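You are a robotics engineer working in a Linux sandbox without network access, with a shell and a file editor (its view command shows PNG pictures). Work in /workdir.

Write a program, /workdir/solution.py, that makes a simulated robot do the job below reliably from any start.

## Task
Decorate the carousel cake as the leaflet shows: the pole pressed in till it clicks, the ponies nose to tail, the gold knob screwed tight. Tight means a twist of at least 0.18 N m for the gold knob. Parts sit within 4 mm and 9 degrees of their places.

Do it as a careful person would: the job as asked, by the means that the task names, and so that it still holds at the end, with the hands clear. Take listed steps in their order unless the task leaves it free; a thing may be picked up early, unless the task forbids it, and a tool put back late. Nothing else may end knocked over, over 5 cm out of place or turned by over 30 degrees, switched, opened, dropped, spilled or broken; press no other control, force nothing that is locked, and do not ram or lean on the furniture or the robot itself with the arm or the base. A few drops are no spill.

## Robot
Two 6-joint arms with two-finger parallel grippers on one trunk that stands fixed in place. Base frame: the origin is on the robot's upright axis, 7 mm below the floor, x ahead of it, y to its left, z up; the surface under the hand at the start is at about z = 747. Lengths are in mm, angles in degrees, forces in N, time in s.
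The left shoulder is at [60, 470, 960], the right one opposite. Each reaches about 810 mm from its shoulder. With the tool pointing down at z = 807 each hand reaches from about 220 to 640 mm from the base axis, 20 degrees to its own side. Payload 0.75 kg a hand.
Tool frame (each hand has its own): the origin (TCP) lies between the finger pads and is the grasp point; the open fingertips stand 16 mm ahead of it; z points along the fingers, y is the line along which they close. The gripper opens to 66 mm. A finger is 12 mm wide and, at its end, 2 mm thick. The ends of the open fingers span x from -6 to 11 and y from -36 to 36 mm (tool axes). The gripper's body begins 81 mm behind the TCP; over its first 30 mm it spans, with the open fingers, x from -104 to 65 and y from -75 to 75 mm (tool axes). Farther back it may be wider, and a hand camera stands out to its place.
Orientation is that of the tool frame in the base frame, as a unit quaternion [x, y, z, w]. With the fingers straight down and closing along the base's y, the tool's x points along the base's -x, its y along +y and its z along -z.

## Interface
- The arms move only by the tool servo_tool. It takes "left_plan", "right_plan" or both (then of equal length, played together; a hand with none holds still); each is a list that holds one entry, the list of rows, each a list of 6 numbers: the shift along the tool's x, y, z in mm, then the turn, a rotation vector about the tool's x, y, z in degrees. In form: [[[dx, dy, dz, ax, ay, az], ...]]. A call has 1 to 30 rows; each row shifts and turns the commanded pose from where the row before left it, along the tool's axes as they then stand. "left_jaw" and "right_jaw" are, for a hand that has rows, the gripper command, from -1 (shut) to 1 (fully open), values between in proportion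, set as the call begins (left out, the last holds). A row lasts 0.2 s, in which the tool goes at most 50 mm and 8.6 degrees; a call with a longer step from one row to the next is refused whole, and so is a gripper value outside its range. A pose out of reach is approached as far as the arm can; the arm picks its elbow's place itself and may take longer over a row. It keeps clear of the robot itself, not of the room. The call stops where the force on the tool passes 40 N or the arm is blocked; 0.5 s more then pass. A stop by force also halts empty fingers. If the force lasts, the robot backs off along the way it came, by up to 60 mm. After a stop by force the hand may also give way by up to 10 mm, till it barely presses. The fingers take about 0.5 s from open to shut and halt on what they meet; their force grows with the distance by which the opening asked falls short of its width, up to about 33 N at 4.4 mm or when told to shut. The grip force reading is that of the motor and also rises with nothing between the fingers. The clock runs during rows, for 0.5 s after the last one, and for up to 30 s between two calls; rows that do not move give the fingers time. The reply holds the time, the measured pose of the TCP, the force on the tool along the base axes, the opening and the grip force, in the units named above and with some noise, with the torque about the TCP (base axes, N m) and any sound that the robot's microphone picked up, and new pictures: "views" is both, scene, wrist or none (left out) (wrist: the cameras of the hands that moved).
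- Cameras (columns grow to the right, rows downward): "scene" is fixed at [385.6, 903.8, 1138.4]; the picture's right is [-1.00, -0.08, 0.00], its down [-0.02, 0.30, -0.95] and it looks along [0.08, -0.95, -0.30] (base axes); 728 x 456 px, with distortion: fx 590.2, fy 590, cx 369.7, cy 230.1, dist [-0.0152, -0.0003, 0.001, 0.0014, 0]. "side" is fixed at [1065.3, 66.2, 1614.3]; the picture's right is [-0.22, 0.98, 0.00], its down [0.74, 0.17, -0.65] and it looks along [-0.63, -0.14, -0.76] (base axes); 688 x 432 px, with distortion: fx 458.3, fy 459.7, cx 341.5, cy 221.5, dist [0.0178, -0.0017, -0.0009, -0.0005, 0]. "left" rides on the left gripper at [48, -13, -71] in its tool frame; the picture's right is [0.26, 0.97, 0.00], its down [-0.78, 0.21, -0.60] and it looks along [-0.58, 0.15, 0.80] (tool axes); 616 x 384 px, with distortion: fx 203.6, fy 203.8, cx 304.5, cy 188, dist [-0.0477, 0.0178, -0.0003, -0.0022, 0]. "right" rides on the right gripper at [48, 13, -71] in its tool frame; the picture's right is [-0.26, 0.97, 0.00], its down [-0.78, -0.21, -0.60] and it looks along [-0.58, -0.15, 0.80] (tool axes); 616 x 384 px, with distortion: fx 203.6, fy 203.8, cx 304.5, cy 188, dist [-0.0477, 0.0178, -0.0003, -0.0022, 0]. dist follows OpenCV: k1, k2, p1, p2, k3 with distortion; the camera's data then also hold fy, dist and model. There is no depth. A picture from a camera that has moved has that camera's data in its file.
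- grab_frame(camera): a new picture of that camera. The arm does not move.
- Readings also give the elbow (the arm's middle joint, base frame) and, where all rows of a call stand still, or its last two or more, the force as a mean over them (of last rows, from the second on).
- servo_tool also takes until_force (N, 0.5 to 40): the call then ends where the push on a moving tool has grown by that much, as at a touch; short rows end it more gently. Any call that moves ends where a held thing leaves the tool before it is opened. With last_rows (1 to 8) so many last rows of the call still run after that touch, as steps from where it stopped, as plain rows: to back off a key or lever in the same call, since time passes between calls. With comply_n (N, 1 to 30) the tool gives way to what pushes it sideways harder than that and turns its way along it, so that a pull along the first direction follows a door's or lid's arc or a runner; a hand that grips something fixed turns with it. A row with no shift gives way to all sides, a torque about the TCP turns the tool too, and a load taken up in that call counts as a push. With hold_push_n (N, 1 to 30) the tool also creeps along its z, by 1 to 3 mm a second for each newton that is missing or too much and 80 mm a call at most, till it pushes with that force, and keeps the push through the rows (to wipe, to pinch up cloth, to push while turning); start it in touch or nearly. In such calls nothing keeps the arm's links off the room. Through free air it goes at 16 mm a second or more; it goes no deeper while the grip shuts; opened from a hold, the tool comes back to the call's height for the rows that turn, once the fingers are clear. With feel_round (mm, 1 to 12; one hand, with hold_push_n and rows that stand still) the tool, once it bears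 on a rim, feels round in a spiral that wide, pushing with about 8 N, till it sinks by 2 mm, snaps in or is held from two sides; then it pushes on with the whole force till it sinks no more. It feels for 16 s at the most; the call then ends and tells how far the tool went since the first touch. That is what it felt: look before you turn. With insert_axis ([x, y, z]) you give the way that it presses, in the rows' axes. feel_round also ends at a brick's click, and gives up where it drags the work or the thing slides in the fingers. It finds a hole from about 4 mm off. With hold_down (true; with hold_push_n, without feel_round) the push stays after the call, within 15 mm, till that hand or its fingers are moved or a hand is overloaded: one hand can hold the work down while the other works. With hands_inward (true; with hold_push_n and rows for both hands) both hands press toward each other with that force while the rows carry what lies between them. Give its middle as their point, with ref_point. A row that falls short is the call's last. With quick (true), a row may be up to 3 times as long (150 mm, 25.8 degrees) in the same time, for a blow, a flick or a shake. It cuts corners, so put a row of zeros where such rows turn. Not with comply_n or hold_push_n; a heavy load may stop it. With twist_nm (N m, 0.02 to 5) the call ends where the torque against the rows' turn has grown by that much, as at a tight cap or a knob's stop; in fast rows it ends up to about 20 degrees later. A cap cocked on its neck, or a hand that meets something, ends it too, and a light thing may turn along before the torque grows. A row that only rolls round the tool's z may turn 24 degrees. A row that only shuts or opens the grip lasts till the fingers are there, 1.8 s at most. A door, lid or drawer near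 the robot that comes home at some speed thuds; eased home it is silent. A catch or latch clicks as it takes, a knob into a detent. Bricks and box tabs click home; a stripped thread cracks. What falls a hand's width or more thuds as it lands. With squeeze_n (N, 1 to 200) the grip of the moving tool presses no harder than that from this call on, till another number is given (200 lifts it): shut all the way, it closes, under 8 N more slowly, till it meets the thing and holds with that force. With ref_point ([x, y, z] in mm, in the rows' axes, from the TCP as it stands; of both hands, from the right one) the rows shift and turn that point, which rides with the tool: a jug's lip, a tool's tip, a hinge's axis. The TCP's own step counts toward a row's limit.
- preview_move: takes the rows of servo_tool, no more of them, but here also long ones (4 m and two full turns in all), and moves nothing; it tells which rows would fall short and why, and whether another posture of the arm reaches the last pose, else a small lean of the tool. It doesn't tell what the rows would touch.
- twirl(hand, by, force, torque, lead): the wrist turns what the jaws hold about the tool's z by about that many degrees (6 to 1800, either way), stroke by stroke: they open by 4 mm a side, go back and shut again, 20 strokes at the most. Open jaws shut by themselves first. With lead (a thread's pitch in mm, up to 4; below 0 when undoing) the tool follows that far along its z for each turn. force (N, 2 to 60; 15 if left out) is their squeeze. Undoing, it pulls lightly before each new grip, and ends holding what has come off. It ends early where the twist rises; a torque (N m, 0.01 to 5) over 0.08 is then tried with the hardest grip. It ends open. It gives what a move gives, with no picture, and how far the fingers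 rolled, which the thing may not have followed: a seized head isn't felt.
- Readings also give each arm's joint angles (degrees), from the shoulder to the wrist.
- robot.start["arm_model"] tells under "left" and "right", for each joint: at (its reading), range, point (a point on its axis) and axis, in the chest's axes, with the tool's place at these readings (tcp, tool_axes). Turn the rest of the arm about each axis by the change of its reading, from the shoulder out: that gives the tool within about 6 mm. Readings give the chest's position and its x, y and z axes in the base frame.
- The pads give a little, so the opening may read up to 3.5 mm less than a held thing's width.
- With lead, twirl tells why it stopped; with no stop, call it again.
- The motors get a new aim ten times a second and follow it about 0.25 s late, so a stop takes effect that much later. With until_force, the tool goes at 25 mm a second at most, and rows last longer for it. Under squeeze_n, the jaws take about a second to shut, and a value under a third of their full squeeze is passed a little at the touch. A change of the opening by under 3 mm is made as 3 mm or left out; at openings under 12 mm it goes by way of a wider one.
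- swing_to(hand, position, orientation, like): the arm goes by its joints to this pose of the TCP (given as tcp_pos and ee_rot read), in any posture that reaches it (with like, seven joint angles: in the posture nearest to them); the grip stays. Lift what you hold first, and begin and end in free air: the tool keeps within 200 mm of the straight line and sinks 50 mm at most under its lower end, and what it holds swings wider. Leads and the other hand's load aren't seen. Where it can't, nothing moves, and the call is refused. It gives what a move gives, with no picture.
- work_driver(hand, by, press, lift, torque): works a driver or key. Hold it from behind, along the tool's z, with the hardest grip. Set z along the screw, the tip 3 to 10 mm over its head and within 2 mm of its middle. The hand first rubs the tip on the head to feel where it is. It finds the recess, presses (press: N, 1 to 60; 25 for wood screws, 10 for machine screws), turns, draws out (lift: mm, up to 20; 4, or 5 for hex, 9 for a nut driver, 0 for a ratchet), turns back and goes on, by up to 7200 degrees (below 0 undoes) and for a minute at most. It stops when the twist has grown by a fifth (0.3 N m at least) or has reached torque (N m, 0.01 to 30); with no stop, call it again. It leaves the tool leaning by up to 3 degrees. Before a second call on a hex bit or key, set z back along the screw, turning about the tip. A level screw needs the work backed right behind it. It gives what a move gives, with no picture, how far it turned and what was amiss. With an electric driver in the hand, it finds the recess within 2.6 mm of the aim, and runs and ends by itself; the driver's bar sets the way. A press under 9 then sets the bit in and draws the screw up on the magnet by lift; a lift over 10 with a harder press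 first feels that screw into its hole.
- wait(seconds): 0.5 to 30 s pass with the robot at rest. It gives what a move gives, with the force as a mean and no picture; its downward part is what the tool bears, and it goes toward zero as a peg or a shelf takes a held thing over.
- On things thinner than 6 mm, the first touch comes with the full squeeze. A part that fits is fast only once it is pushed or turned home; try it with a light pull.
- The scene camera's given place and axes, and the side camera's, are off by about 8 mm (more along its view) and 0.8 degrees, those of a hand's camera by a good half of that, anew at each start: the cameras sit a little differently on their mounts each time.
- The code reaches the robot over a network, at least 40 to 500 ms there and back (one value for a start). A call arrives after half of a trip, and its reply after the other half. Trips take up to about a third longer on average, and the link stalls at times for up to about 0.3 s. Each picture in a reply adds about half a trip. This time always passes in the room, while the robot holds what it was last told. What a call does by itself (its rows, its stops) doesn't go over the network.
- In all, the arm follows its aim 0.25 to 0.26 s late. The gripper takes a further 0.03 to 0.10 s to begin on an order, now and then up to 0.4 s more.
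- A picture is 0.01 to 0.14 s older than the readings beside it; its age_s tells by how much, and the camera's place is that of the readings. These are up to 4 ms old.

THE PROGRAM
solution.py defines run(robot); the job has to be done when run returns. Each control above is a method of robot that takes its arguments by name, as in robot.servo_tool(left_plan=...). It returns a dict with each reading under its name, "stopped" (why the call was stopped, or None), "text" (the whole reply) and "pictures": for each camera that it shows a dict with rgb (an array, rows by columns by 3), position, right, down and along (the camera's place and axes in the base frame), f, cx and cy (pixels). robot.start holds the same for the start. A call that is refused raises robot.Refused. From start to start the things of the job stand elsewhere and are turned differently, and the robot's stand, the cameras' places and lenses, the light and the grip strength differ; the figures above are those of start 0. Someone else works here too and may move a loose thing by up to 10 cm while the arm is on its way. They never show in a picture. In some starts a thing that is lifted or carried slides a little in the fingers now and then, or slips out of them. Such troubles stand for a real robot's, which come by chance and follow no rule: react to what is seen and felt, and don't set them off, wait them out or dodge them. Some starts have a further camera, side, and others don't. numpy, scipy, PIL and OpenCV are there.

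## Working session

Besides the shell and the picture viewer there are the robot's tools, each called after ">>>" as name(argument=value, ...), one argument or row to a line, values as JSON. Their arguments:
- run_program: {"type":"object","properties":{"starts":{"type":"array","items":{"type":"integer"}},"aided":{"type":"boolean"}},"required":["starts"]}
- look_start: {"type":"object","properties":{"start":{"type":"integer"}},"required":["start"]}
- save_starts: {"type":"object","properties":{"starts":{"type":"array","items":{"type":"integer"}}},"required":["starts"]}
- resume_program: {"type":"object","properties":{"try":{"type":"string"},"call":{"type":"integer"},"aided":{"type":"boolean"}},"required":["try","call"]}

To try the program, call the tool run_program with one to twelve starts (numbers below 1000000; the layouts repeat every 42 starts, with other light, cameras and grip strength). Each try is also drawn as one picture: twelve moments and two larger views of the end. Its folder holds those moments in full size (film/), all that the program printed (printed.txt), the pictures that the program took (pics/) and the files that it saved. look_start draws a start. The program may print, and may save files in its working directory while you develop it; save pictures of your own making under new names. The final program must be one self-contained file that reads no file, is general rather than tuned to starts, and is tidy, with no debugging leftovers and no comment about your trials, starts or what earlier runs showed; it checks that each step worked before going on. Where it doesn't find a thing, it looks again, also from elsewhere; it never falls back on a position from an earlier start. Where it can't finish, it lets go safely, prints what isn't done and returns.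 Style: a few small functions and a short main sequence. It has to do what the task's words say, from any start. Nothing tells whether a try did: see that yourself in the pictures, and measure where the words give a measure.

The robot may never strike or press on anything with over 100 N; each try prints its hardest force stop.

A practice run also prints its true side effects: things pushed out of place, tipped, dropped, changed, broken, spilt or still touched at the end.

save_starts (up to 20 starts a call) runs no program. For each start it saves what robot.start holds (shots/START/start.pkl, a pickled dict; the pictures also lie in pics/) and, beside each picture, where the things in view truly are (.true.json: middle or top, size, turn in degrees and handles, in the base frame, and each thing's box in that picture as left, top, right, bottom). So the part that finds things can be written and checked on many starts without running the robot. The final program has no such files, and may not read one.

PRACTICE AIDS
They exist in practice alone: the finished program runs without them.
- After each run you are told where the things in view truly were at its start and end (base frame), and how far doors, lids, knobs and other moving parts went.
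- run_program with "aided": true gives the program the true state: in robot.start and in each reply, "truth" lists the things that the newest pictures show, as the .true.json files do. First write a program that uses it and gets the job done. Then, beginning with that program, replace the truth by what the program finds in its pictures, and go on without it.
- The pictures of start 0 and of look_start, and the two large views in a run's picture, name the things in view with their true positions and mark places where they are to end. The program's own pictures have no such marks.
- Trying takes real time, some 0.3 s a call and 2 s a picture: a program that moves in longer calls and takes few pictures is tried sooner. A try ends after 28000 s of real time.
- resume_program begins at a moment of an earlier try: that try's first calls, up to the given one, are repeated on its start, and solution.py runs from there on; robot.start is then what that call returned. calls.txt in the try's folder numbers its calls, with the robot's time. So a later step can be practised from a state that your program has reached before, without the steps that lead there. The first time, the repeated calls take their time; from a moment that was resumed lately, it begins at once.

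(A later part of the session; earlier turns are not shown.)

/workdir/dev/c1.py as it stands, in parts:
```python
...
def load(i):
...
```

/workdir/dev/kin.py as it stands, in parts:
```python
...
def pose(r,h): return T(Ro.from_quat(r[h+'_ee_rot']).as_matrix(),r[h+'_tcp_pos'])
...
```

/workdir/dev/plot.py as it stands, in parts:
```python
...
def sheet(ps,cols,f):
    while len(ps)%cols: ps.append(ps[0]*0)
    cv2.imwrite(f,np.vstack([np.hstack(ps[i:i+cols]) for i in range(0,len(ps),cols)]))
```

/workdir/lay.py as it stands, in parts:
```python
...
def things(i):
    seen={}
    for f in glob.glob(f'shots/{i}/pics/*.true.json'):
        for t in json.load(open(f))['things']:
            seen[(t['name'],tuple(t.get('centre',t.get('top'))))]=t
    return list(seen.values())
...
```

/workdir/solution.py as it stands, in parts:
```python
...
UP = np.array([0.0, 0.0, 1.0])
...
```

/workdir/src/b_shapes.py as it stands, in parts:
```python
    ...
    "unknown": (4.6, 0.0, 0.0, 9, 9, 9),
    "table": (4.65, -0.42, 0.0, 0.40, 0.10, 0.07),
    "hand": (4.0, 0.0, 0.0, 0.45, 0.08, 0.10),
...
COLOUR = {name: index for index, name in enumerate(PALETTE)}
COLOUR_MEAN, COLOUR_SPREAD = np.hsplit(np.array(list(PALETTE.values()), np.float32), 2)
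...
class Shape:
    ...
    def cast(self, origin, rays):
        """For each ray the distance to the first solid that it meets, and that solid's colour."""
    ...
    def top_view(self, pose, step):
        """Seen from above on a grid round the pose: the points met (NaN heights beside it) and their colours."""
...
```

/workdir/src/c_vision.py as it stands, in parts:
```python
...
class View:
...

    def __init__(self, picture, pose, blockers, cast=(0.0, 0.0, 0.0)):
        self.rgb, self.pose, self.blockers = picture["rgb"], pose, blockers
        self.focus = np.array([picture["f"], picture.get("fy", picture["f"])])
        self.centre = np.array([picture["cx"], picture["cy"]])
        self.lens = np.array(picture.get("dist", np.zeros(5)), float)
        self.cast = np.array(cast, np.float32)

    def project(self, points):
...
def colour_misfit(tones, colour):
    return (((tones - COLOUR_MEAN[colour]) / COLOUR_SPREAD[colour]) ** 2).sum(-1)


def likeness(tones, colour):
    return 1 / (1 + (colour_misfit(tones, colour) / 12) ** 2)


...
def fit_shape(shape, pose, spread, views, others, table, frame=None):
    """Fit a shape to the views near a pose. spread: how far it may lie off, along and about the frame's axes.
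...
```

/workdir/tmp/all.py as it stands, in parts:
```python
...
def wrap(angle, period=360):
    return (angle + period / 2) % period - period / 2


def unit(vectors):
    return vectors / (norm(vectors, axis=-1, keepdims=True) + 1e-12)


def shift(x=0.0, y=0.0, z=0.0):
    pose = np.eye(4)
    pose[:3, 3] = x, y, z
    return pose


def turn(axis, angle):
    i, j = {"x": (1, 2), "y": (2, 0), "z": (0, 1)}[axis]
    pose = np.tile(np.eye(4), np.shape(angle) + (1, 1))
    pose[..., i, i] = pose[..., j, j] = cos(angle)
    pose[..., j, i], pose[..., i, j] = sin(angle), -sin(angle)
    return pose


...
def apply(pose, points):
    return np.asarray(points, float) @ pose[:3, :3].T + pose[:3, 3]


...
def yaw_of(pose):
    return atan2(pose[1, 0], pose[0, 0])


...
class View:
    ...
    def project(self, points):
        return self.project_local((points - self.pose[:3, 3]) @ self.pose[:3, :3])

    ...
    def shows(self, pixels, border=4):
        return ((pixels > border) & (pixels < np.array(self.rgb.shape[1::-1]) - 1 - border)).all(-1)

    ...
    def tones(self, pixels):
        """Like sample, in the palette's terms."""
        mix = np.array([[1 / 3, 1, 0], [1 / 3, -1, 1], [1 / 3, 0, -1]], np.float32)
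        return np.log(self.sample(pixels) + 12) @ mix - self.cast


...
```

```bash
cd /workdir && cat src/d_arm.py src/e_calibrate.py dev/e5.py dev/lib.py dev/c1.py dev/c2.py
```

```text
# ---------------------------------------------------------------- one arm

JOINT_PLAY = np.array([0.15, 0.6, 0.25, 0.03, 0.03, 0.03])
LEAST_STEP = 0.09
# How far off the camera's mount (6), the joints' zeros (6) and the sag of shoulder and elbow (2) may be.
FAULT_SPREAD = np.array([5, 5, 5, 0.6, 0.6, 0.6, 1, 1, 1, 3, 3, 3, 0.3, 0.3])


class Trouble(Exception):
    """A step did not work."""


def joint_error(faults, joints):
    forearm = sin(joints[..., 1] + joints[..., 2])
    error = np.zeros_like(joints) + faults[6:12]
    error[..., 1] += faults[12] * (sin(joints[..., 1] + 11) + 0.6 * forearm - 1.2)
    error[..., 2] += faults[13] * (forearm - 1)
    return error


class Arm:
    """Moves one arm in true joint angles, allowing for the faults of its readings and the play in its joints."""

    def __init__(self, robot, name, side):
        self.robot, self.name, self.side = robot, name, side
        self.shoulder = np.array([60.0, 470.0 * side, 960.0])
        self.faults, self.lead = np.zeros(14), np.zeros(6)
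        self.held, self.grip, self.cast, self.heard = None, None, np.zeros(3), ""
        self.note(robot.start)
        self.mount = inv(self.tool_at(self.reading)) @ camera_pose(robot.start["pictures"][name])

    def note(self, reply):
        pose = shift(*reply[f"{self.name}_tcp_pos"])
        pose[:3, :3] = Rotation.from_quat(reply[f"{self.name}_ee_rot"]).as_matrix()
        self.read_pose(pose)
        self.opening, self.reply = reply[f"{self.name}_grip_width"], reply

    def read_pose(self, pose):
        self.reading = solve_joints(self.shoulder, within_reach(self.shoulder, pose, 605.5))

    def tool_at(self, joints):
        return link_poses(self.shoulder, joints)[1]

    def camera_at(self, reading, faults):
        return self.tool_at(reading + joint_error(faults, reading)) @ self.mount @ from_row(faults)

    @property
    def joints(self):
        return self.reading + joint_error(self.faults, self.reading)

    @property
    def tool(self):
        return self.tool_at(self.joints)

    def send(self, rows, **options):
        for first in range(0, len(rows), 30):
            plan = [np.round(rows[first:first + 30], 4).tolist()]
            self.note(self.robot.servo_tool(**{f"{self.name}_plan": plan}, **options))
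            if self.reply["stopped"]:
                self.lead = np.zeros(6)
                return False
        return True

    def follow(self, path, touching=False, **options):
        """Go through these joint angles, the command leading each joint by its play. False if it was stopped."""
        path = np.vstack([self.reading, path - joint_error(self.faults, np.array(path))])
        commands, lead = [self.reading + self.lead], np.clip(self.lead, -JOINT_PLAY, JOINT_PLAY)
        for joints, step in zip(path[1:], np.diff(path, axis=0)):
            lead = np.where(abs(step) > LEAST_STEP, JOINT_PLAY * np.sign(step), lead)
            commands += self.stretch(commands[-1], joints + lead)
        return self.command(commands, touching, **options)

    def command(self, commands, touching, **options):
        poses = self.tool_at(commands)
        if not self.send([to_row(inv(a) @ b) for a, b in zip(poses, poses[1:])], **options):
            return False
        self.lead = commands[-1] - self.reading
        if not touching:
            self.lead = np.clip(self.lead, -JOINT_PLAY, JOINT_PLAY)
        return True

    def stretch(self, start, end, length=48.0, angle=8.3):
        """Even steps of the joints, in none of which the tool goes or turns farther than that."""
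        poses = self.tool_at(np.linspace(start, end, 9))
        rows = np.array([to_row(inv(a) @ b) for a, b in zip(poses, poses[1:])])
        steps = 8 * max(norm(rows[:, :3], axis=1).max() / length, norm(rows[:, 3:], axis=1).max() / angle)
        return list(np.linspace(start, end, int(steps) + 2)[1:])

    def sweep(self, waypoints, **options):
        """Go by the joints from waypoint to waypoint, slowing down at each."""
        path = [self.joints]
        for joints in waypoints:
            path += self.stretch(path[-1], joints, 38, 7)
            path.insert(-1, 0.25 * path[-2] + 0.75 * joints)
        return self.follow(path[1:], **options)

    def glide(self, goal, step=15.0, **options):
        """Take the tool straight to a pose."""
        row = to_row(inv(self.tool) @ goal)
        shares = np.linspace(0, 1, int(max(norm(row[:3]), 2.5 * norm(row[3:])) / step) + 2)[1:]
        poses = [within_reach(self.shoulder, between(self.tool, goal, share), 603) for share in shares]
        return self.follow(solve_joints(self.shoulder, np.array(poses)), **options)

    def jaw(self, opening):
        return {f"{self.name}_jaw": float(np.clip(opening / 33 - 1, -1, 1))}

    def snap(self):
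        picture = self.robot.grab_frame(camera=self.name)["pictures"][self.name]
        self.read_pose(camera_pose(picture) @ inv(self.mount))
        return picture


# ---------------------------------------------------------------- calibration

def features(view):
    """The directions (camera axes) and descriptors of the small features in a view."""
    def ray(pixels):
        flat = (pixels - [340, 240]) / 600
        square = (flat ** 2).sum(-1, keepdims=True)
        return np.concatenate([2 * flat, 1 - square], -1) / (1 + square)

    source = view.project_local(ray(np.dstack(np.meshgrid(np.arange(680.0), np.arange(480.0)))))
    grey = cv2.remap(cv2.cvtColor(view.rgb, cv2.COLOR_RGB2GRAY), source.astype(np.float32), None, cv2.INTER_CUBIC,
                     borderMode=cv2.BORDER_REPLICATE)
    sift = cv2.SIFT_create(2000, contrastThreshold=0.012, enable_precise_upscale=True)
    spots, looks = sift.detectAndCompute(grey, view.shows(source).astype(np.uint8))
    small = np.array([spot.size < 9 for spot in spots])
    return ray(np.array([spot.pt for spot in spots]))[small], np.sqrt(looks / looks.sum(1)[:, None])[small]


def match_features(views):
    """Rows of two view numbers and the two directions in which they show the same feature of the room."""
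    found, rows = [features(view) for view in views], []
    for (i, (rays, looks)), (j, (other_rays, other_looks)) in combinations(enumerate(found), 2):
        similar = looks @ other_looks.T
        each, partner = np.arange(len(looks)), similar.argmax(1)
        mutual, best = similar.argmax(0)[partner] == each, similar[each, partner]
        similar[each, partner] = 0
        on_hand = norm(rays - other_rays[partner], axis=1) < 0.02
        good = mutual & (1 - best < 0.6 * (1 - similar.max(1))) & ~on_hand
        rows.append(np.c_[np.full((good.sum(), 2), [i, j]), rays[good], other_rays[partner[good]]])
    return np.concatenate(rows)


def calibrate(arms, readings, views):
    """Find the arms' faults that make the lines of sight to each feature meet."""
    matches = match_features(views)
    first, second = matches[:, :2].T.astype(int)

    def misses(faults):
        cameras = np.concatenate([arm.camera_at(np.array(readings[arm]), share)
                                  for arm, share in zip(arms, np.split(faults, 2))])
        one = np.einsum("nij,nj->ni", cameras[first, :3, :3], matches[:, 2:5])
        two = np.einsum("nij,nj->ni", cameras[second, :3, :3], matches[:, 5:])
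        base = cameras[first, :3, 3] - cameras[second, :3, 3]
        across, other = np.cross(base, one), np.cross(base, two)
        return views[0].focus[0] * (across * two).sum(1) / np.sqrt((across ** 2 + other ** 2).sum(1))

    faults, spread = np.zeros(28), np.tile(FAULT_SPREAD, 2)
    for scale in (10, 8, 6, 4, 3, 2, 1.5, 1, 0.7, 0.5, 0.4) + (0.3,) * 6:
        miss = misses(faults)
        slopes = np.transpose([(misses(faults + 1e-4 * axis) - miss) / 1e-4 for axis in np.eye(28)])
        weight = 1 / (scale + miss ** 2 / (4 * scale)) ** 2
        matrix = slopes.T @ (slopes * weight[:, None]) + np.diag(spread ** -2.0)
        faults -= np.linalg.solve(matrix, slopes.T @ (weight * miss) + faults / spread ** 2)
    for arm, share in zip(arms, np.split(faults, 2)):
        arm.faults = share
    return miss, inv(matrix)

import pickle,time
np.set_printoptions(precision=2,suppress=True,linewidth=170)
HOME=np.array([0,-25,115,0,75,0.])
SURVEY=[(350,80,1020,5,15),(330,180,1000,-35,25),(470,210,1010,-105,10),(500,290,1010,65,12),(540,460,1000,5,12),(470,560,1000,-80,25),(290,420,1010,0,0),(300,390,1130,-25,45)]
def run(robot):
    t0=time.time()
    arms=[Arm(robot,'left',1),Arm(robot,'right',-1)]
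    arms[1].sweep([HOME]);readings={a:[] for a in arms};pics=[]
    for arm in arms:
        for x,y,z,az,lean in SURVEY:
            M=shift(x,arm.side*y-60,z)@pointing(arm.side*az,lean);q=solve_joints(arm.shoulder,M)
            arm.sweep([q]);a=arm.tool[:3,3];pics.append(arm.snap());readings[arm].append(arm.reading)
            print(arm.name,q-arm.joints,(M-arm.tool)[:3,3],arm.tool[:3,3]-a)
        arm.sweep([HOME])
    pickle.dump((robot.start,pics),open('survey.pkl','wb'))
    print('survey',time.time()-t0,arm.reply['t'])

    rng=np.random.default_rng(1);res={}
    for arm in arms:
      for r,z,az,lean in [(450,1020,0,10),(590,1020,-20,25),(670,1020,-30,45)]:
        M=shift(60+r*cos(35),arm.side*(470-r*sin(35)),z)@pointing(arm.side*az,lean);q=solve_joints(arm.shoulder,M)
        for var in 'ABC':
            arm.sweep([q+[rng.choice([-3,3]),-4,0,0,0,0],q])
            G=shift(*rng.normal(size=2)*2,-20)@M;arm.glide(G);E=[]
            for i in range(8):
                e=(G-arm.tool)[:3,3];E.append(norm(e[:2]))
                if E[-1]<.6: break
                if var=='A':
                    T=arm.tool;d=np.r_[e[:2],-(e[:2]@T[:2,2])/T[2,2]]*.8@T[:3,:3]
                    arm.send([np.r_[d,np.degrees([-d[1]/HAND,d[0]/HAND,0])]])
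                elif var=='B': arm.glide(shift(*e[:2]*.7)@arm.tool)
                else: arm.send([np.r_[e*[1,1,0]@arm.tool[:3,:3],0,0,0]])
            z0=e[2];arm.glide(shift(0,0,-7)@arm.tool);e=(G-arm.tool)[:3,3]
            print(arm.name,lean,var,np.array(E),'z %.1f'%z0,e,'rot %.1f'%norm(to_row(inv(G)@arm.tool)[3:]));res.setdefault(var,[]).append([i,E[0],abs(z0),norm(e[:2]),norm(to_row(inv(G)@arm.tool)[3:])])
      arm.sweep([HOME])
    for k,v in res.items(): print(k,np.mean(v,0),np.max(v,0))
    print('end',time.time()-t0,arm.reply['t'])
import glob,pickle,sys,time
exec(compile(''.join(open(f).read() for f in sorted(glob.glob('/workdir/src/*.py'))),'/workdir/tmp/all.py','exec'))
open('/workdir/tmp/all.py','w').write(''.join(open(f).read() for f in sorted(glob.glob('/workdir/src/*.py'))))
np.set_printoptions(precision=2,suppress=True,linewidth=170)
from dev.plot import sheet,panel
def overlay(view,bodies,table,size=400,others=[],centre=None,half=None,label=''):
    O=[(Outline(view,s,p,others+[b for b in bodies if b[1] is not p],table),p) for s,p in bodies];O=[(o,p) for o,p in O if len(o.points)]
    px=np.concatenate([o.pixels(p) for o,p in O]) if O else np.array([[100,0],[500,384.]])
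    c=(px.min(0)+px.max(0))/2 if centre is None else view.project(np.array(centre,float));half=half or np.ptp(px,axis=0).max()/2+8;s=size/2/half
    im=cv2.warpAffine(view.rgb[...,::-1],np.array([[-s,0,size/2+s*c[0]],[0,-s,size/2+s*c[1]]]),(size,size),flags=cv2.INTER_CUBIC)
    for o,p in O:
        off,cl,_=o.measure(p,2)
        for a,ok in zip(o.pixels(p),(cl>.15)&(abs(off)<1.3)): cv2.circle(im,tuple(((size/2-s*(a-c))*4).round().astype(int)),4,(0,255,0) if ok else (255,0,255),-1,cv2.LINE_AA,2)
    cv2.putText(im,label,(3,14),0,.45,(0,0,0),3);cv2.putText(im,label,(3,14),0,.45,(0,255,255));return im
import sys;sys.path.insert(0,'.')
from dev.lib import *
class R: pass
def load(i):
    import os
    s,pics=pickle.load(open(f'data/survey_{i}.pkl','rb'));r=R();r.start=s
    arms=[Arm(r,'left',1),Arm(r,'right',-1)];n=len(pics)//2;own=[arms[0]]*n+[arms[1]]*n;rd={a:[] for a in arms}
    for a,p in zip(own,pics): a.read_pose(camera_pose(p)@inv(a.mount));rd[a].append(a.reading)
    if os.path.exists(f'data/cal_{i}.npy'):
        for a,f in zip(arms,np.load(f'data/cal_{i}.npy')): a.faults=f
    else:
        t=time.time();miss,cov=calibrate(arms,rd,[View(p,None,[]) for p in pics]);np.save(f'data/cal_{i}.npy',[a.faults for a in arms])
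        f0=np.r_[arms[0].faults,arms[1].faults];q=[solve_joints(a.shoulder,shift(460,-30,850)@pointing(-50*a.side,40)) for a in arms]
        def g(f):
            T=[a.tool_at(k+joint_error(x,k)) for a,k,x in zip(arms,q,np.split(f,2))]
            return np.r_[(T[0]-T[1])[:3,3],*[inv(a.mount@from_row(x))[:3,3] for a,x in zip(arms,np.split(f,2))]]
        J=np.array([(g(f0+1e-4*e)-g(f0))/1e-4 for e in np.eye(28)]).T
        print(i,'%.1fs'%(time.time()-t),len(miss),(abs(miss)<.7).sum(),np.median(abs(miss)).round(2),np.sqrt(np.diag(J@cov@J.T)));print(f0.reshape(2,-1))
    views=[]
    for a,p,q in zip(own,pics,rd[arms[0]]+rd[arms[1]]):
        a.reading=q;views.append(View(p,a.camera_at(q,a.faults),[(hand_shape(66),a.tool)]))
    return arms,views
if __name__=='__main__':
    ps=[]
    for i in range(12):
        arms,V=load(i)
        for k in (7,13): ps.append(cv2.resize(np.ascontiguousarray(V[k].rgb[::-1,::-1,::-1]),None,fx=.8,fy=.8,interpolation=cv2.INTER_AREA))
    sheet(ps,4,'tmp/a.png')
import sys;sys.path.insert(0,'.')
from dev.c1 import *
ps=[]
for i in map(int,sys.argv[1:]):
    arms,V=load(i);n=len(V)//2
    for k in (0,n):
        v=V[k];im=np.max([w.rgb for w in V[k:k+n]],0)[...,::-1];T=v.blockers[0][1]
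        for s in (-1,1):
            px=v.project(apply(T,[[x,s*(33+y),16] for x in (-3,7.5) for y in (0,2.5)]));c=px.mean(0);S=6
            o=cv2.warpAffine(im,np.array([[-S,0,100+S*c[0]],[0,-S,100+S*c[1]]]),(200,200),flags=cv2.INTER_CUBIC)
            for a in px: cv2.circle(o,tuple((100-S*(a-c)).round().astype(int)),2,(0,0,255),-1)
            cv2.putText(o,f'{i} {"LR"[k>0]}',(3,14),0,.5,(0,255,255));ps.append(o)
sheet(ps,8,'tmp/a.png')
```

View /workdir/start0/pics/000_side.png

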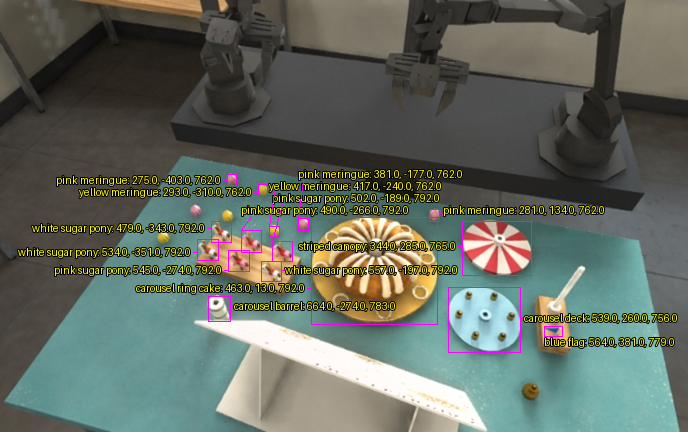

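```bash
cd /workdir && cat lay.py dev/plot.py && ls shots/0 shots/0/pics runs/009_start0 runs/009_start0/pics | head -80 && cat > /tmp/v.py <<'E'
import sys;sys.path.insert(0,'.')
from dev.c1 import *
arms,V=load(int(sys.argv[1]))
sheet([cv2.resize(np.ascontiguousarray(v.rgb[::-1,::-1,::-1]),None,fx=.8,fy=.8,interpolation=cv2.INTER_AREA) for v in V],4,'tmp/a.png')
E
python /tmp/v.py 4
```

```text
import pickle,json,glob,numpy as np
def things(i):
    seen={}
    for f in glob.glob(f'shots/{i}/pics/*.true.json'):
        for t in json.load(open(f))['things']:
            seen[(t['name'],tuple(t.get('centre',t.get('top'))))]=t
    return list(seen.values())
if __name__=='__main__':
  for i in range(30):
    s=pickle.load(open(f'shots/{i}/start.pkl','rb'))
    L=np.array(s['arm_model']['left']['point'][1][:2]);R=np.array(s['arm_model']['right']['point'][1][:2])
    T=things(i)
    d=lambda t:(int(np.linalg.norm(t['centre'][:2]-L)),int(np.linalg.norm(t['centre'][:2]-R)))
    g=lambda n:[t for t in T if n in t['name']]
    c=g('cake')[0]
    print(i,L,R,'z',c['foot_top_z'][0],'cake',c['centre'][:2],c['yaw'],d(c),'deck',[d(t) for t in g('deck')],'can',[d(t) for t in g('canopy')],'flag',[d(t) for t in g('flag')],'bar',[d(t) for t in g('barrel')],'pony',max(min(d(t)) for t in g('pony')),g('pony')[0]['yaw'],'mer',[min(d(t)) for t in g('mer')],list(s['pictures']).count('side'))
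import numpy as np,cv2
def panel(series,title,w=560,h=300):
    im=np.full((h,w,3),255,np.uint8);cols=[(0,0,0),(0,0,220),(0,150,0),(220,0,0),(0,160,220),(200,0,200)]
    lo=min(np.min(s) for s in series);hi=max(np.max(s) for s in series)+1e-9
    for s,c in zip(series,cols):
        p=np.c_[np.linspace(5,w-5,len(s)),h-10-(np.array(s)-lo)/(hi-lo)*(h-35)].round().astype(np.int32)
        cv2.polylines(im,[p],False,c,1,cv2.LINE_AA)
        for a in p: cv2.circle(im,tuple(map(int,a)),1,c,-1)
    cv2.putText(im,f'{title} [{lo:.2f},{hi:.2f}]',(5,15),0,0.5,(0,0,0));return im
def sheet(ps,cols,f):
    while len(ps)%cols: ps.append(ps[0]*0)
    cv2.imwrite(f,np.vstack([np.hstack(ps[i:i+cols]) for i in range(0,len(ps),cols)]))
runs/009_start0:
calls.txt
film
film.png
pics
printed.txt
solution.py
views.pkl

runs/009_start0/pics:
000_left.json
000_left.png
000_right.json
000_right.png
000_scene.json
000_scene.png
000_side.json
000_side.png
006_right.json
006_right.png
010_right.json
010_right.png
014_right.json
014_right.png
018_right.json
018_right.png
025_left.json
025_left.png
029_right.json
029_right.png
038_left.json
038_left.png
052_left.json
052_left.png
058_right.json
058_right.png
061_right.json
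061_right.png
064_left.json
064_left.png
087_left.json
087_left.png
096_left.json
096_left.png
102_right.json
102_right.png
106_right.json
106_right.png
108_left.json
108_left.png
125_left.json
125_left.png
140_left.json
140_left.png
146_right.json
146_right.png
149_right.json
149_right.png
151_left.json
151_left.png

shots/0:
pics
start.pkl

shots/0/pics:
000_left.json
000_left.png
000_left.true.json
000_right.json
000_right.png
000_right.true.json
000_scene.json
000_scene.png
000_scene.true.json
000_side.json
000_side.png
000_side.true.json
```

View /workdir/tmp/a.png

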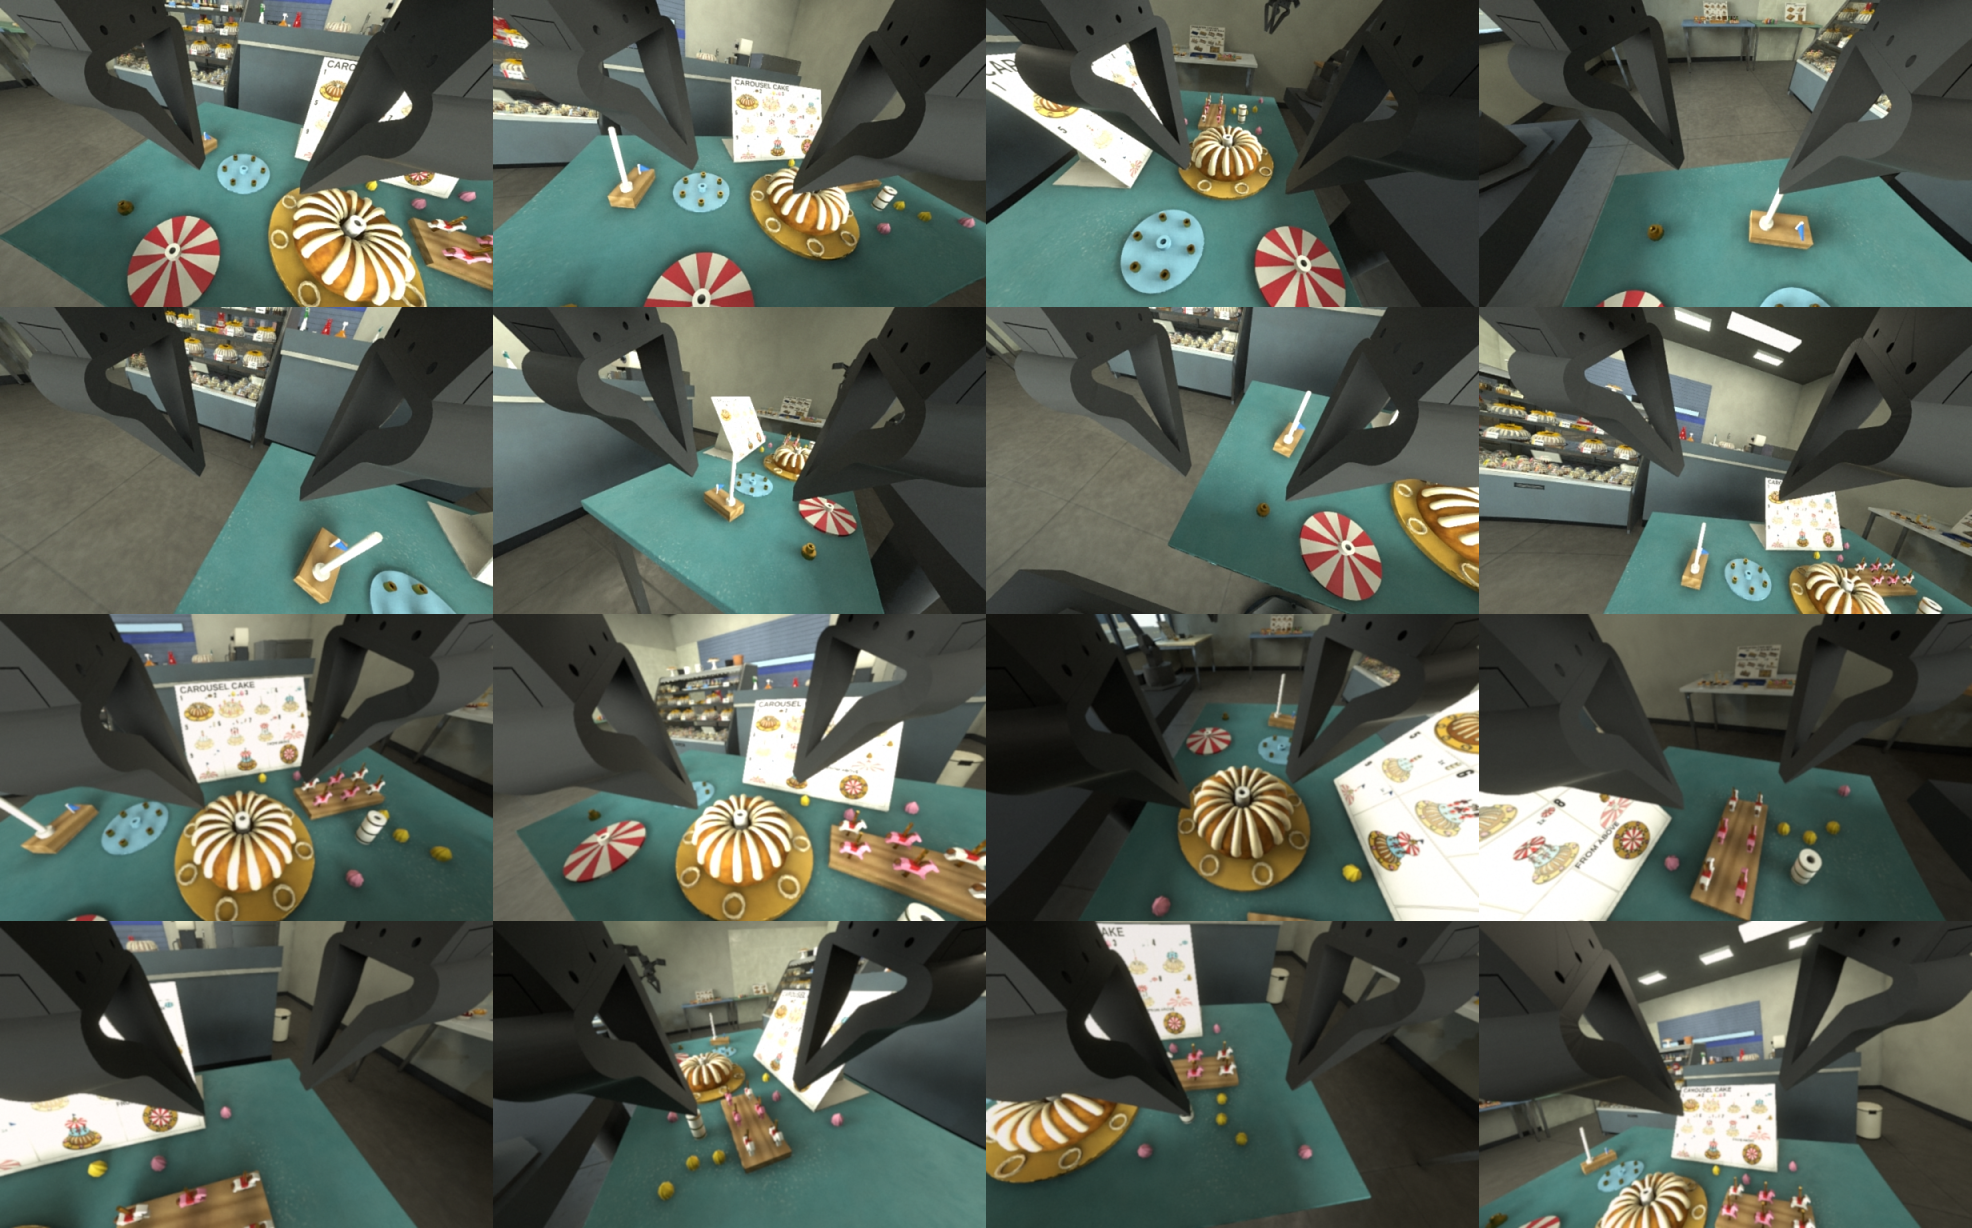

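```bash
cd /workdir && cat > /tmp/col.py <<'E'
import sys;sys.path.insert(0,'.')
from dev.c1 import *
for i in range(12):
    arms,V=load(i)
    for k in (0,8):
        T=[];H=[]
        for v in V[k:k+8]:
            g=np.dstack(np.meshgrid(np.arange(280,640,10.),np.arange(-500,400,10.),740.));px=v.project(g);t=v.tones(px)[v.shows(px)]
            t=t[(t[:,1]<-.2)&(abs(t[:,2])<.25)];T.append(np.median(t,0))
            px=v.project(apply(v.blockers[0][1],[[[x,s*33,z] for x in (-8,0,8) for z in (-10,-20,-30)] for s in (-1,1)]));H.append(np.median(v.tones(px).reshape(-1,3),0))
        T=np.array(T);print(i,k,T[:,0],np.median(T,0),T.std(0),np.median(H,0))
E
python /tmp/col.py; python -c "
from lay import *
for t in things(4): print(t)"
```

```text
0 0 [4.63 4.66 4.41 4.75 4.88 4.74 4.79 4.83] [ 4.74 -0.34  0.03] [0.14 0.01 0.  ] [4.26 0.   0.06]
0 8 [4.67 4.76 4.65 4.76 4.79 4.81 4.73 4.92] [ 4.76 -0.33  0.02] [0.08 0.01 0.01] [4.29 0.01 0.05]
1 0 [4.5  4.55 4.4  4.65 4.68 4.75 4.66 4.71] [ 4.66 -0.37  0.01] [0.11 0.02 0.  ] [ 4.04 -0.03  0.04]
1 8 [4.7  4.6  4.61 4.65 4.79 4.71 4.7  4.81] [ 4.7  -0.38 -0.01] [0.07 0.01 0.01] [ 4.1  -0.04  0.02]
2 0 [4.67 4.68 4.72 4.76 4.81 4.78 4.7  4.81] [ 4.74 -0.38  0.03] [0.05 0.02 0.  ] [ 3.96 -0.05  0.05]
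2 8 [4.83 4.65 4.72 4.7  4.57 4.7  4.66 4.67] [ 4.68 -0.41  0.02] [0.07 0.02 0.  ] [ 3.92 -0.07  0.04]
3 0 [4.7  4.65 4.75 4.69 4.73 4.72 4.63 4.65] [ 4.69 -0.3   0.1 ] [0.04 0.01 0.  ] [3.88 0.04 0.12]
3 8 [4.82 4.8  4.65 4.75 4.72 4.82 4.76 4.98] [ 4.78 -0.34  0.07] [0.09 0.02 0.  ] [3.92 0.   0.1 ]
4 0 [4.79 4.74 4.55 4.87 4.88 4.9  4.77 4.85] [ 4.82 -0.4   0.05] [0.1  0.02 0.01] [ 4.27 -0.03  0.08]
4 8 [4.61 4.74 4.47 4.25 4.36 4.75 4.28 4.76] [ 4.54 -0.36  0.07] [0.2  0.03 0.01] [ 4.06 -0.01  0.1 ]
5 0 [4.61 4.71 4.51 4.75 4.9  4.82 4.68 4.76] [ 4.73 -0.35  0.03] [0.11 0.02 0.  ] [4.1  0.   0.06]
5 8 [4.84 4.77 4.55 4.86 4.76 4.83 4.82 4.92] [ 4.83 -0.29  0.07] [0.1  0.01 0.  ] [4.2  0.07 0.11]
6 0 [4.68 4.7  4.48 4.71 4.82 4.72 4.68 4.82] [ 4.71 -0.32  0.07] [0.1  0.02 0.01] [4.23 0.02 0.1 ]
6 8 [4.61 4.63 4.45 4.63 4.59 4.53 4.57 4.77] [ 4.6  -0.34  0.06] [0.09 0.01 0.  ] [4.1  0.   0.09]
7 0 [4.83 4.88 4.77 4.94 4.88 5.01 4.76 4.99] [ 4.88 -0.35  0.01] [0.09 0.03 0.01] [ 4.17 -0.03  0.01]
7 8 [4.78 4.69 4.59 4.9  4.72 4.74 4.81 4.86] [ 4.76 -0.36  0.03] [0.09 0.02 0.01] [ 4.01 -0.04  0.03]
8 0 [4.88 5.   4.68 4.78 4.95 5.07 4.92 4.94] [ 4.93 -0.39  0.  ] [0.12 0.03 0.01] [ 4.   -0.06 -0.01]
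8 8 [5.03 4.9  4.87 5.17 4.92 4.93 4.95 4.87] [ 4.92 -0.38 -0.01] [0.09 0.03 0.  ] [ 3.99 -0.05 -0.  ]
9 0 [4.8  4.84 4.75 4.79 4.86 4.81 4.74 4.85] [ 4.81 -0.38  0.01] [0.04 0.02 0.01] [ 4.16 -0.09 -0.  ]
9 8 [4.72 4.53 4.58 4.8  4.56 4.63 4.67 4.55] [ 4.61 -0.33  0.06] [0.09 0.02 0.01] [ 3.93 -0.01  0.06]
10 0 [4.89 4.88 4.76 4.87 4.85 4.9  4.85 4.9 ] [ 4.88 -0.38  0.03] [0.04 0.02 0.  ] [ 4.02 -0.03  0.07]
10 8 [4.82 4.72 4.71 4.8  4.61 4.7  4.68 4.79] [ 4.72 -0.39  0.04] [0.07 0.02 0.01] [ 3.9  -0.04  0.07]
11 0 [4.55 4.7  4.56 4.62 4.75 4.69 4.7  4.63] [ 4.66 -0.39 -0.06] [0.07 0.01 0.01] [ 3.77 -0.05 -0.02]
11 8 [4.81 4.76 4.87 4.82 4.72 4.77 4.64 4.84] [ 4.79 -0.36 -0.01] [0.07 0.01 0.01] [ 3.9  -0.02  0.03]
{'name': 'carousel ring cake', 'centre': [466.0, -148.0, 781.0], 'size': [284.0, 284.0, 90.0], 'yaw': -94.0, 'tilt': 0, 'foot_top_z': [736.0, 826.0], 'box': [87, 45, 277, 220]}
{'name': 'carousel deck', 'centre': [583.0, 97.0, 745.0], 'size': [148.0, 148.0, 17.0], 'yaw': -12.0, 'tilt': 0, 'foot_top_z': [736.0, 753.0], 'box': [281, 196, 352, 251]}
{'name': 'carousel barrel', 'centre': [406.0, -403.0, 772.0], 'size': [30.0, 30.0, 72.0], 'yaw': 40.0, 'tilt': 0, 'foot_top_z': [736.0, 808.0], 'box': [-33, 49, -2, 79]}
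{'name': 'white sugar pony', 'centre': [556.0, -353.0, 781.0], 'size': [44.0, 12.0, 80.0], 'yaw': -92.0, 'tilt': 3, 'foot_top_z': [740.0, 822.0]}
{'name': 'pink sugar pony', 'centre': [498.0, -429.0, 781.0], 'size': [44.0, 12.0, 80.0], 'yaw': -92.0, 'tilt': 3, 'foot_top_z': [740.0, 822.0], 'box': [-26, 130, -9, 145]}
{'name': 'white sugar pony', 'centre': [551.0, -509.0, 781.0], 'size': [44.0, 12.0, 80.0], 'yaw': -92.0, 'tilt': 3, 'foot_top_z': [740.0, 822.0]}
{'name': 'pink sugar pony', 'centre': [554.0, -431.0, 781.0], 'size': [44.0, 12.0, 80.0], 'yaw': -92.0, 'tilt': 3, 'foot_top_z': [740.0, 822.0]}
{'name': 'white sugar pony', 'centre': [496.0, -507.0, 781.0], 'size': [44.0, 12.0, 80.0], 'yaw': -92.0, 'tilt': 3, 'foot_top_z': [740.0, 822.0]}
{'name': 'pink sugar pony', 'centre': [500.0, -351.0, 781.0], 'size': [44.0, 12.0, 80.0], 'yaw': -92.0, 'tilt': 3, 'foot_top_z': [740.0, 822.0], 'box': [-5, 144, 59, 160]}
{'name': 'striped canopy', 'centre': [335.0, 140.0, 754.0], 'size': [156.0, 156.0, 36.0], 'yaw': -92.0, 'tilt': 0, 'foot_top_z': [736.0, 772.0], 'box': [334, 47, 444, 161]}
{'name': 'blue flag', 'centre': [636.0, 237.0, 768.0], 'size': [30.0, 5.0, 54.0], 'yaw': -109.0, 'tilt': 2, 'foot_top_z': [740.0, 795.0]}
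{'name': 'pink meringue', 'centre': [286.0, -633.0, 751.0], 'size': [24.0, 24.0, 29.0], 'yaw': 7.0, 'tilt': 0, 'foot_top_z': [736.0, 765.0]}
{'name': 'yellow meringue', 'centre': [436.0, -486.0, 751.0], 'size': [24.0, 24.0, 29.0], 'yaw': 43.0, 'tilt': 0, 'foot_top_z': [736.0, 765.0]}
{'name': 'pink meringue', 'centre': [717.0, -506.0, 751.0], 'size': [24.0, 24.0, 29.0], 'yaw': 154.0, 'tilt': 0, 'foot_top_z': [736.0, 765.0]}
{'name': 'yellow meringue', 'centre': [384.0, -478.0, 751.0], 'size': [24.0, 24.0, 29.0], 'yaw': -172.0, 'tilt': 0, 'foot_top_z': [736.0, 765.0]}
{'name': 'pink meringue', 'centre': [343.0, -320.0, 751.0], 'size': [24.0, 24.0, 29.0], 'yaw': -71.0, 'tilt': 0, 'foot_top_z': [736.0, 765.0], 'box': [-4, 6, 47, 39]}
```

```bash
cd /workdir && python - <<'E'
import re
p='src/c_vision.py';s=open(p).read()
s=s.replace("def __init__(self, picture, pose, blockers, cast=(0.0, 0.0, 0.0)):","def __init__(self, picture, pose=None, blockers=()):")
s=s.replace('picture["rgb"], pose, blockers','picture["rgb"], pose, list(blockers)')
s=s.replace("""        self.cast = np.array(cast, np.float32)
""","""        self.cast = np.zeros(3, np.float32)
        tones = self.tones(np.dstack(np.meshgrid(*(np.arange(0, size, 6) for size in self.rgb.shape[1::-1]))))
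        table = tones[colour_misfit(tones, COLOUR["table"]) < 6] - COLOUR_MEAN[COLOUR["table"]]
        self.cast = np.median(np.r_[table, np.zeros((60, 3), np.float32)], axis=0)
""")
open(p,'w').write(s)
p='src/b_shapes.py';s=open(p).read()
s=s.replace('"table": (4.65, -0.42, 0.0,','"table": (4.72, -0.36, 0.02,')
open(p,'w').write(s)
p='src/d_arm.py';s=open(p).read()
s=s.replace('self.held, self.grip, self.cast, self.heard = None, None, np.zeros(3), ""','self.held, self.grip = None, None')
open(p,'w').write(s)
E
cat > src/f_scene.py <<'E'


# ---------------------------------------------------------------- finding the things

GRID = 4.0
WORK_AREA = (170, -820), (850, 680)


@dataclass(eq=False)
class Thing:
    kind: Kind
    pose: np.ndarray
    base: "Thing" = None    # what it stands in or on, unless that is the table

    @property
    def place(self):
        return self.pose[:3, 3]


class Mosaic:
    """The views laid together from above: how much each spot at a height over the table has a colour."""

    def __init__(self, views, table, low, high):
        self.views, self.layers = views, {}
        self.grid = np.dstack(np.meshgrid(*map(np.arange, low, high, (GRID, GRID)), table, indexing="ij"))

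    def layer(self, height, colour):
        if (height, colour) not in self.layers:
            total, count = 0.0, 0.5
            for view in self.views:
                pixels = view.project(self.grid + height * UP)
                tones = view.tones(pixels)
                weight = view.shows(pixels) * (1 - likeness(tones, COLOUR["hand"]))
                total, count = total + weight * likeness(tones, colour) ** 2, count + weight
            self.layers[height, colour] = (total / count).astype(np.float32)
        return self.layers[height, colour]

    def match(self, shape, pose):
        """For each spot, how much it looks like the shape in this posture, with bare table round it."""
        points, colours = shape.top_view(pose, GRID)
        met, rise = np.isfinite(points[..., 2]), 8 * (1 + shape.radius // 100)
        heights, marks = np.round(np.nan_to_num(points[..., 2]) / rise) * rise, met & (colours != COLOUR["unknown"])

        def total(height, colour, mask):
            return cv2.filter2D(self.layer(height, colour), -1, mask.astype(np.float32), borderType=0)

        inside = sum(total(height, colour, marks & (heights == height) & (colours == colour))
                     for height, colour in set(zip(heights[marks], colours[marks])))
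        halo = ndimage.binary_dilation(met, iterations=3) & ~met
        return inside / marks.sum() * np.sqrt(abs(total(0, COLOUR["table"], halo)) / halo.sum())

    def candidates(self, shape, postures, taken, count):
        """The likeliest poses of the shape, clear of the things that are taken."""
        scores = np.array([self.match(shape, pose) for pose in postures])
        best, spots = scores.max(0), self.grid.reshape(-1, 3)
        for thing in taken:
            eye = thing.place + 2e4 * UP
            distance, _ = thing.kind.shape.cast(apply(inv(thing.pose), eye), unit(spots - eye) @ thing.pose[:3, :3])
            best[np.isfinite(distance).reshape(best.shape)] = 0
        for _ in range(count):
            i, j = np.unravel_index(best.argmax(), best.shape)
            yield shift(*self.grid[i, j]) @ postures[scores[:, i, j].argmax()], best[i, j]
            best[norm(self.grid - self.grid[i, j], axis=-1) < shape.radius] = 0


def turned(kind, posture=np.eye(4)):
    """The posture in as many turns about the vertical as a search needs."""
    return [turn("z", yaw) @ posture for yaw in np.arange(0, kind.period or 1, min(30, 900 / kind.shape.radius) + 3)]
E
cat > dev/f1.py <<'E'
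import sys;sys.path.insert(0,'.')
from dev.c1 import *
from lay import things as truth
for i in map(int,sys.argv[1:]):
    arms,V=load(i);TR=truth(i);table=742.;T=[];M=Mosaic(V,table,*WORK_AREA);print('START',i,TR[0]['foot_top_z'][0])
    for kind,n in [(CAKE,1),(LEAFLET,1),(DECK,1),(CANOPY,1),(RACK,1),(BLOCK,1),(BARREL,1),(PINK_MERINGUE,4),(YELLOW_MERINGUE,4),(KNOB,1)]:
        t=time.time();C=list(M.candidates(kind.shape,turned(kind),T,n+1));t1=time.time()-t;R=[]
        for p,sc in C:
            P,seen,cov=fit_shape(kind.shape,p,np.array([3,3,8 if kind is CAKE else 1.5,0,0,5 if kind.period else 0])*(2 if kind is LEAFLET else 1),V,[(x.kind.shape,x.pose) for x in T],table)
            tr=[x for x in TR if kind.name in x['name'] and norm(P[:2,3]-x['centre'][:2])<15]
            print('  %-16s sc %.2f seen %.2f'%(kind.name,sc,seen),P[:3,3],'%.0f'%yaw_of(P),(P-p)[:3,3],*[(P[:2,3]-x['centre'][:2],round(float(wrap(yaw_of(P)-x['yaw'],kind.period or 1)))) for x in tr]);R.append((seen,P))
        T+=[Thing(kind,P) for s,P in R[:n]]
        if kind is CAKE: table=T[0].place[2];M=Mosaic(V,table,*WORK_AREA)
        print('   %.1f %.1f'%(t1,time.time()-t))
E
python dev/f1.py 4
```

```text
START 4 736.0
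  cake             sc 0.34 seen 0.65 [ 468.7  -149.99  735.36] -4 [ 2.7  -5.99 -6.64] (array([ 2.7 , -1.99]), 0)
  cake             sc 0.16 seen 0.06 [ 452.64 -305.24  738.45] 1 [ 2.64 -1.24 -3.55]
   0.7 1.8
  leaflet          sc 0.52 seen 0.05 [ 805.46 -211.46  738.86] 171 [-0.54  0.54  3.5 ]
  leaflet          sc 0.36 seen 0.08 [727.94  41.77 736.89] -132 [ 1.94 -2.23  1.53]
   4.4 5.0
  deck             sc 0.69 seen 0.92 [585.34  96.26 735.08] 48 [-0.66  0.26 -0.28] (array([ 2.34, -0.74]), 0)
  deck             sc 0.39 seen 0.08 [535.31 160.93 735.6 ] 27 [1.31 8.93 0.24]
   0.7 1.3
  canopy           sc 0.35 seen 0.92 [337.29 138.84 737.13] 20 [-0.71 -1.16  1.78] (array([ 2.29, -1.16]), 22)
  canopy           sc 0.18 seen 0.14 [ 771.55 -423.62  736.33] -5 [ 5.55 -3.62  0.97]
   1.0 1.6
  rack             sc 0.47 seen 0.74 [ 528.55 -428.91  735.27] -2 [ 2.55 -0.91 -0.08]
  rack             sc 0.35 seen 0.20 [652.45 266.9  737.81] 71 [ 6.45 14.9   2.46]
   0.3 0.8
  block            sc 0.50 seen 0.90 [613.53 258.54 736.14] 161 [15.53  2.54  0.79]
  block            sc 0.40 seen 0.17 [ 497.   -376.12  736.84] 104 [15.   -8.12  1.48]
   0.2 0.6
  barrel           sc 0.63 seen 0.83 [ 408.5  -403.81  736.59] 0 [-1.5   0.19  1.24] (array([ 2.5 , -0.81]), 0)
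  barrel           sc 0.59 seen 0.06 [ 653.91 -106.94  735.9 ] -0 [-4.09  5.06  0.54]
   0.2 0.5
  pink meringue    sc 0.60 seen 0.86 [ 719.32 -506.6   736.42] 0 [ 5.32 -2.6   1.06] (array([ 2.32, -0.6 ]), 0)
  pink meringue    sc 0.59 seen 0.89 [ 346.   -321.76  737.03] -0 [ 0.   -1.76  1.67] (array([ 3.  , -1.76]), 0)
  pink meringue    sc 0.54 seen 0.87 [ 288.49 -634.14  735.79] -0 [-1.51 -6.14  0.43] (array([ 2.49, -1.14]), 0)
  pink meringue    sc 0.33 seen 0.50 [ 288.76 -620.77  740.2 ] 0 [ -1.24 -12.77   4.85] (array([ 2.76, 12.23]), 0)
  pink meringue    sc 0.33 seen 0.90 [ 718.52 -506.26  736.75] 0 [ 16.52 -18.26   1.4 ] (array([ 1.52, -0.26]), 0)
   0.5 1.0
  yellow meringue  sc 0.55 seen 0.90 [ 337.18 -513.51  736.74] 0 [-0.82 -1.51  1.39]
  yellow meringue  sc 0.51 seen 0.94 [ 386.86 -478.71  737.18] 0 [ 0.86 -2.71  1.83] (array([ 2.86, -0.71]), 0)
  yellow meringue  sc 0.39 seen 0.90 [ 438.54 -486.86  736.78] 0 [ 0.54 -2.86  1.43] (array([ 2.54, -0.86]), 0)
  yellow meringue  sc 0.33 seen 0.91 [ 337.26 -513.12  736.84] 0 [ -0.74 -21.12   1.48]
  yellow meringue  sc 0.31 seen 0.17 [373.91 -59.85 735.67] 0 [ 7.91 -7.85  0.32]
   0.5 1.0
  knob             sc 0.67 seen 0.95 [377.83 301.48 736.81] 0 [-0.17  1.48  1.46]
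  knob             sc 0.51 seen 0.41 [ 335.52 -512.01  738.59] 0 [ -2.48 -12.01   3.24]
   0.2 0.4
```

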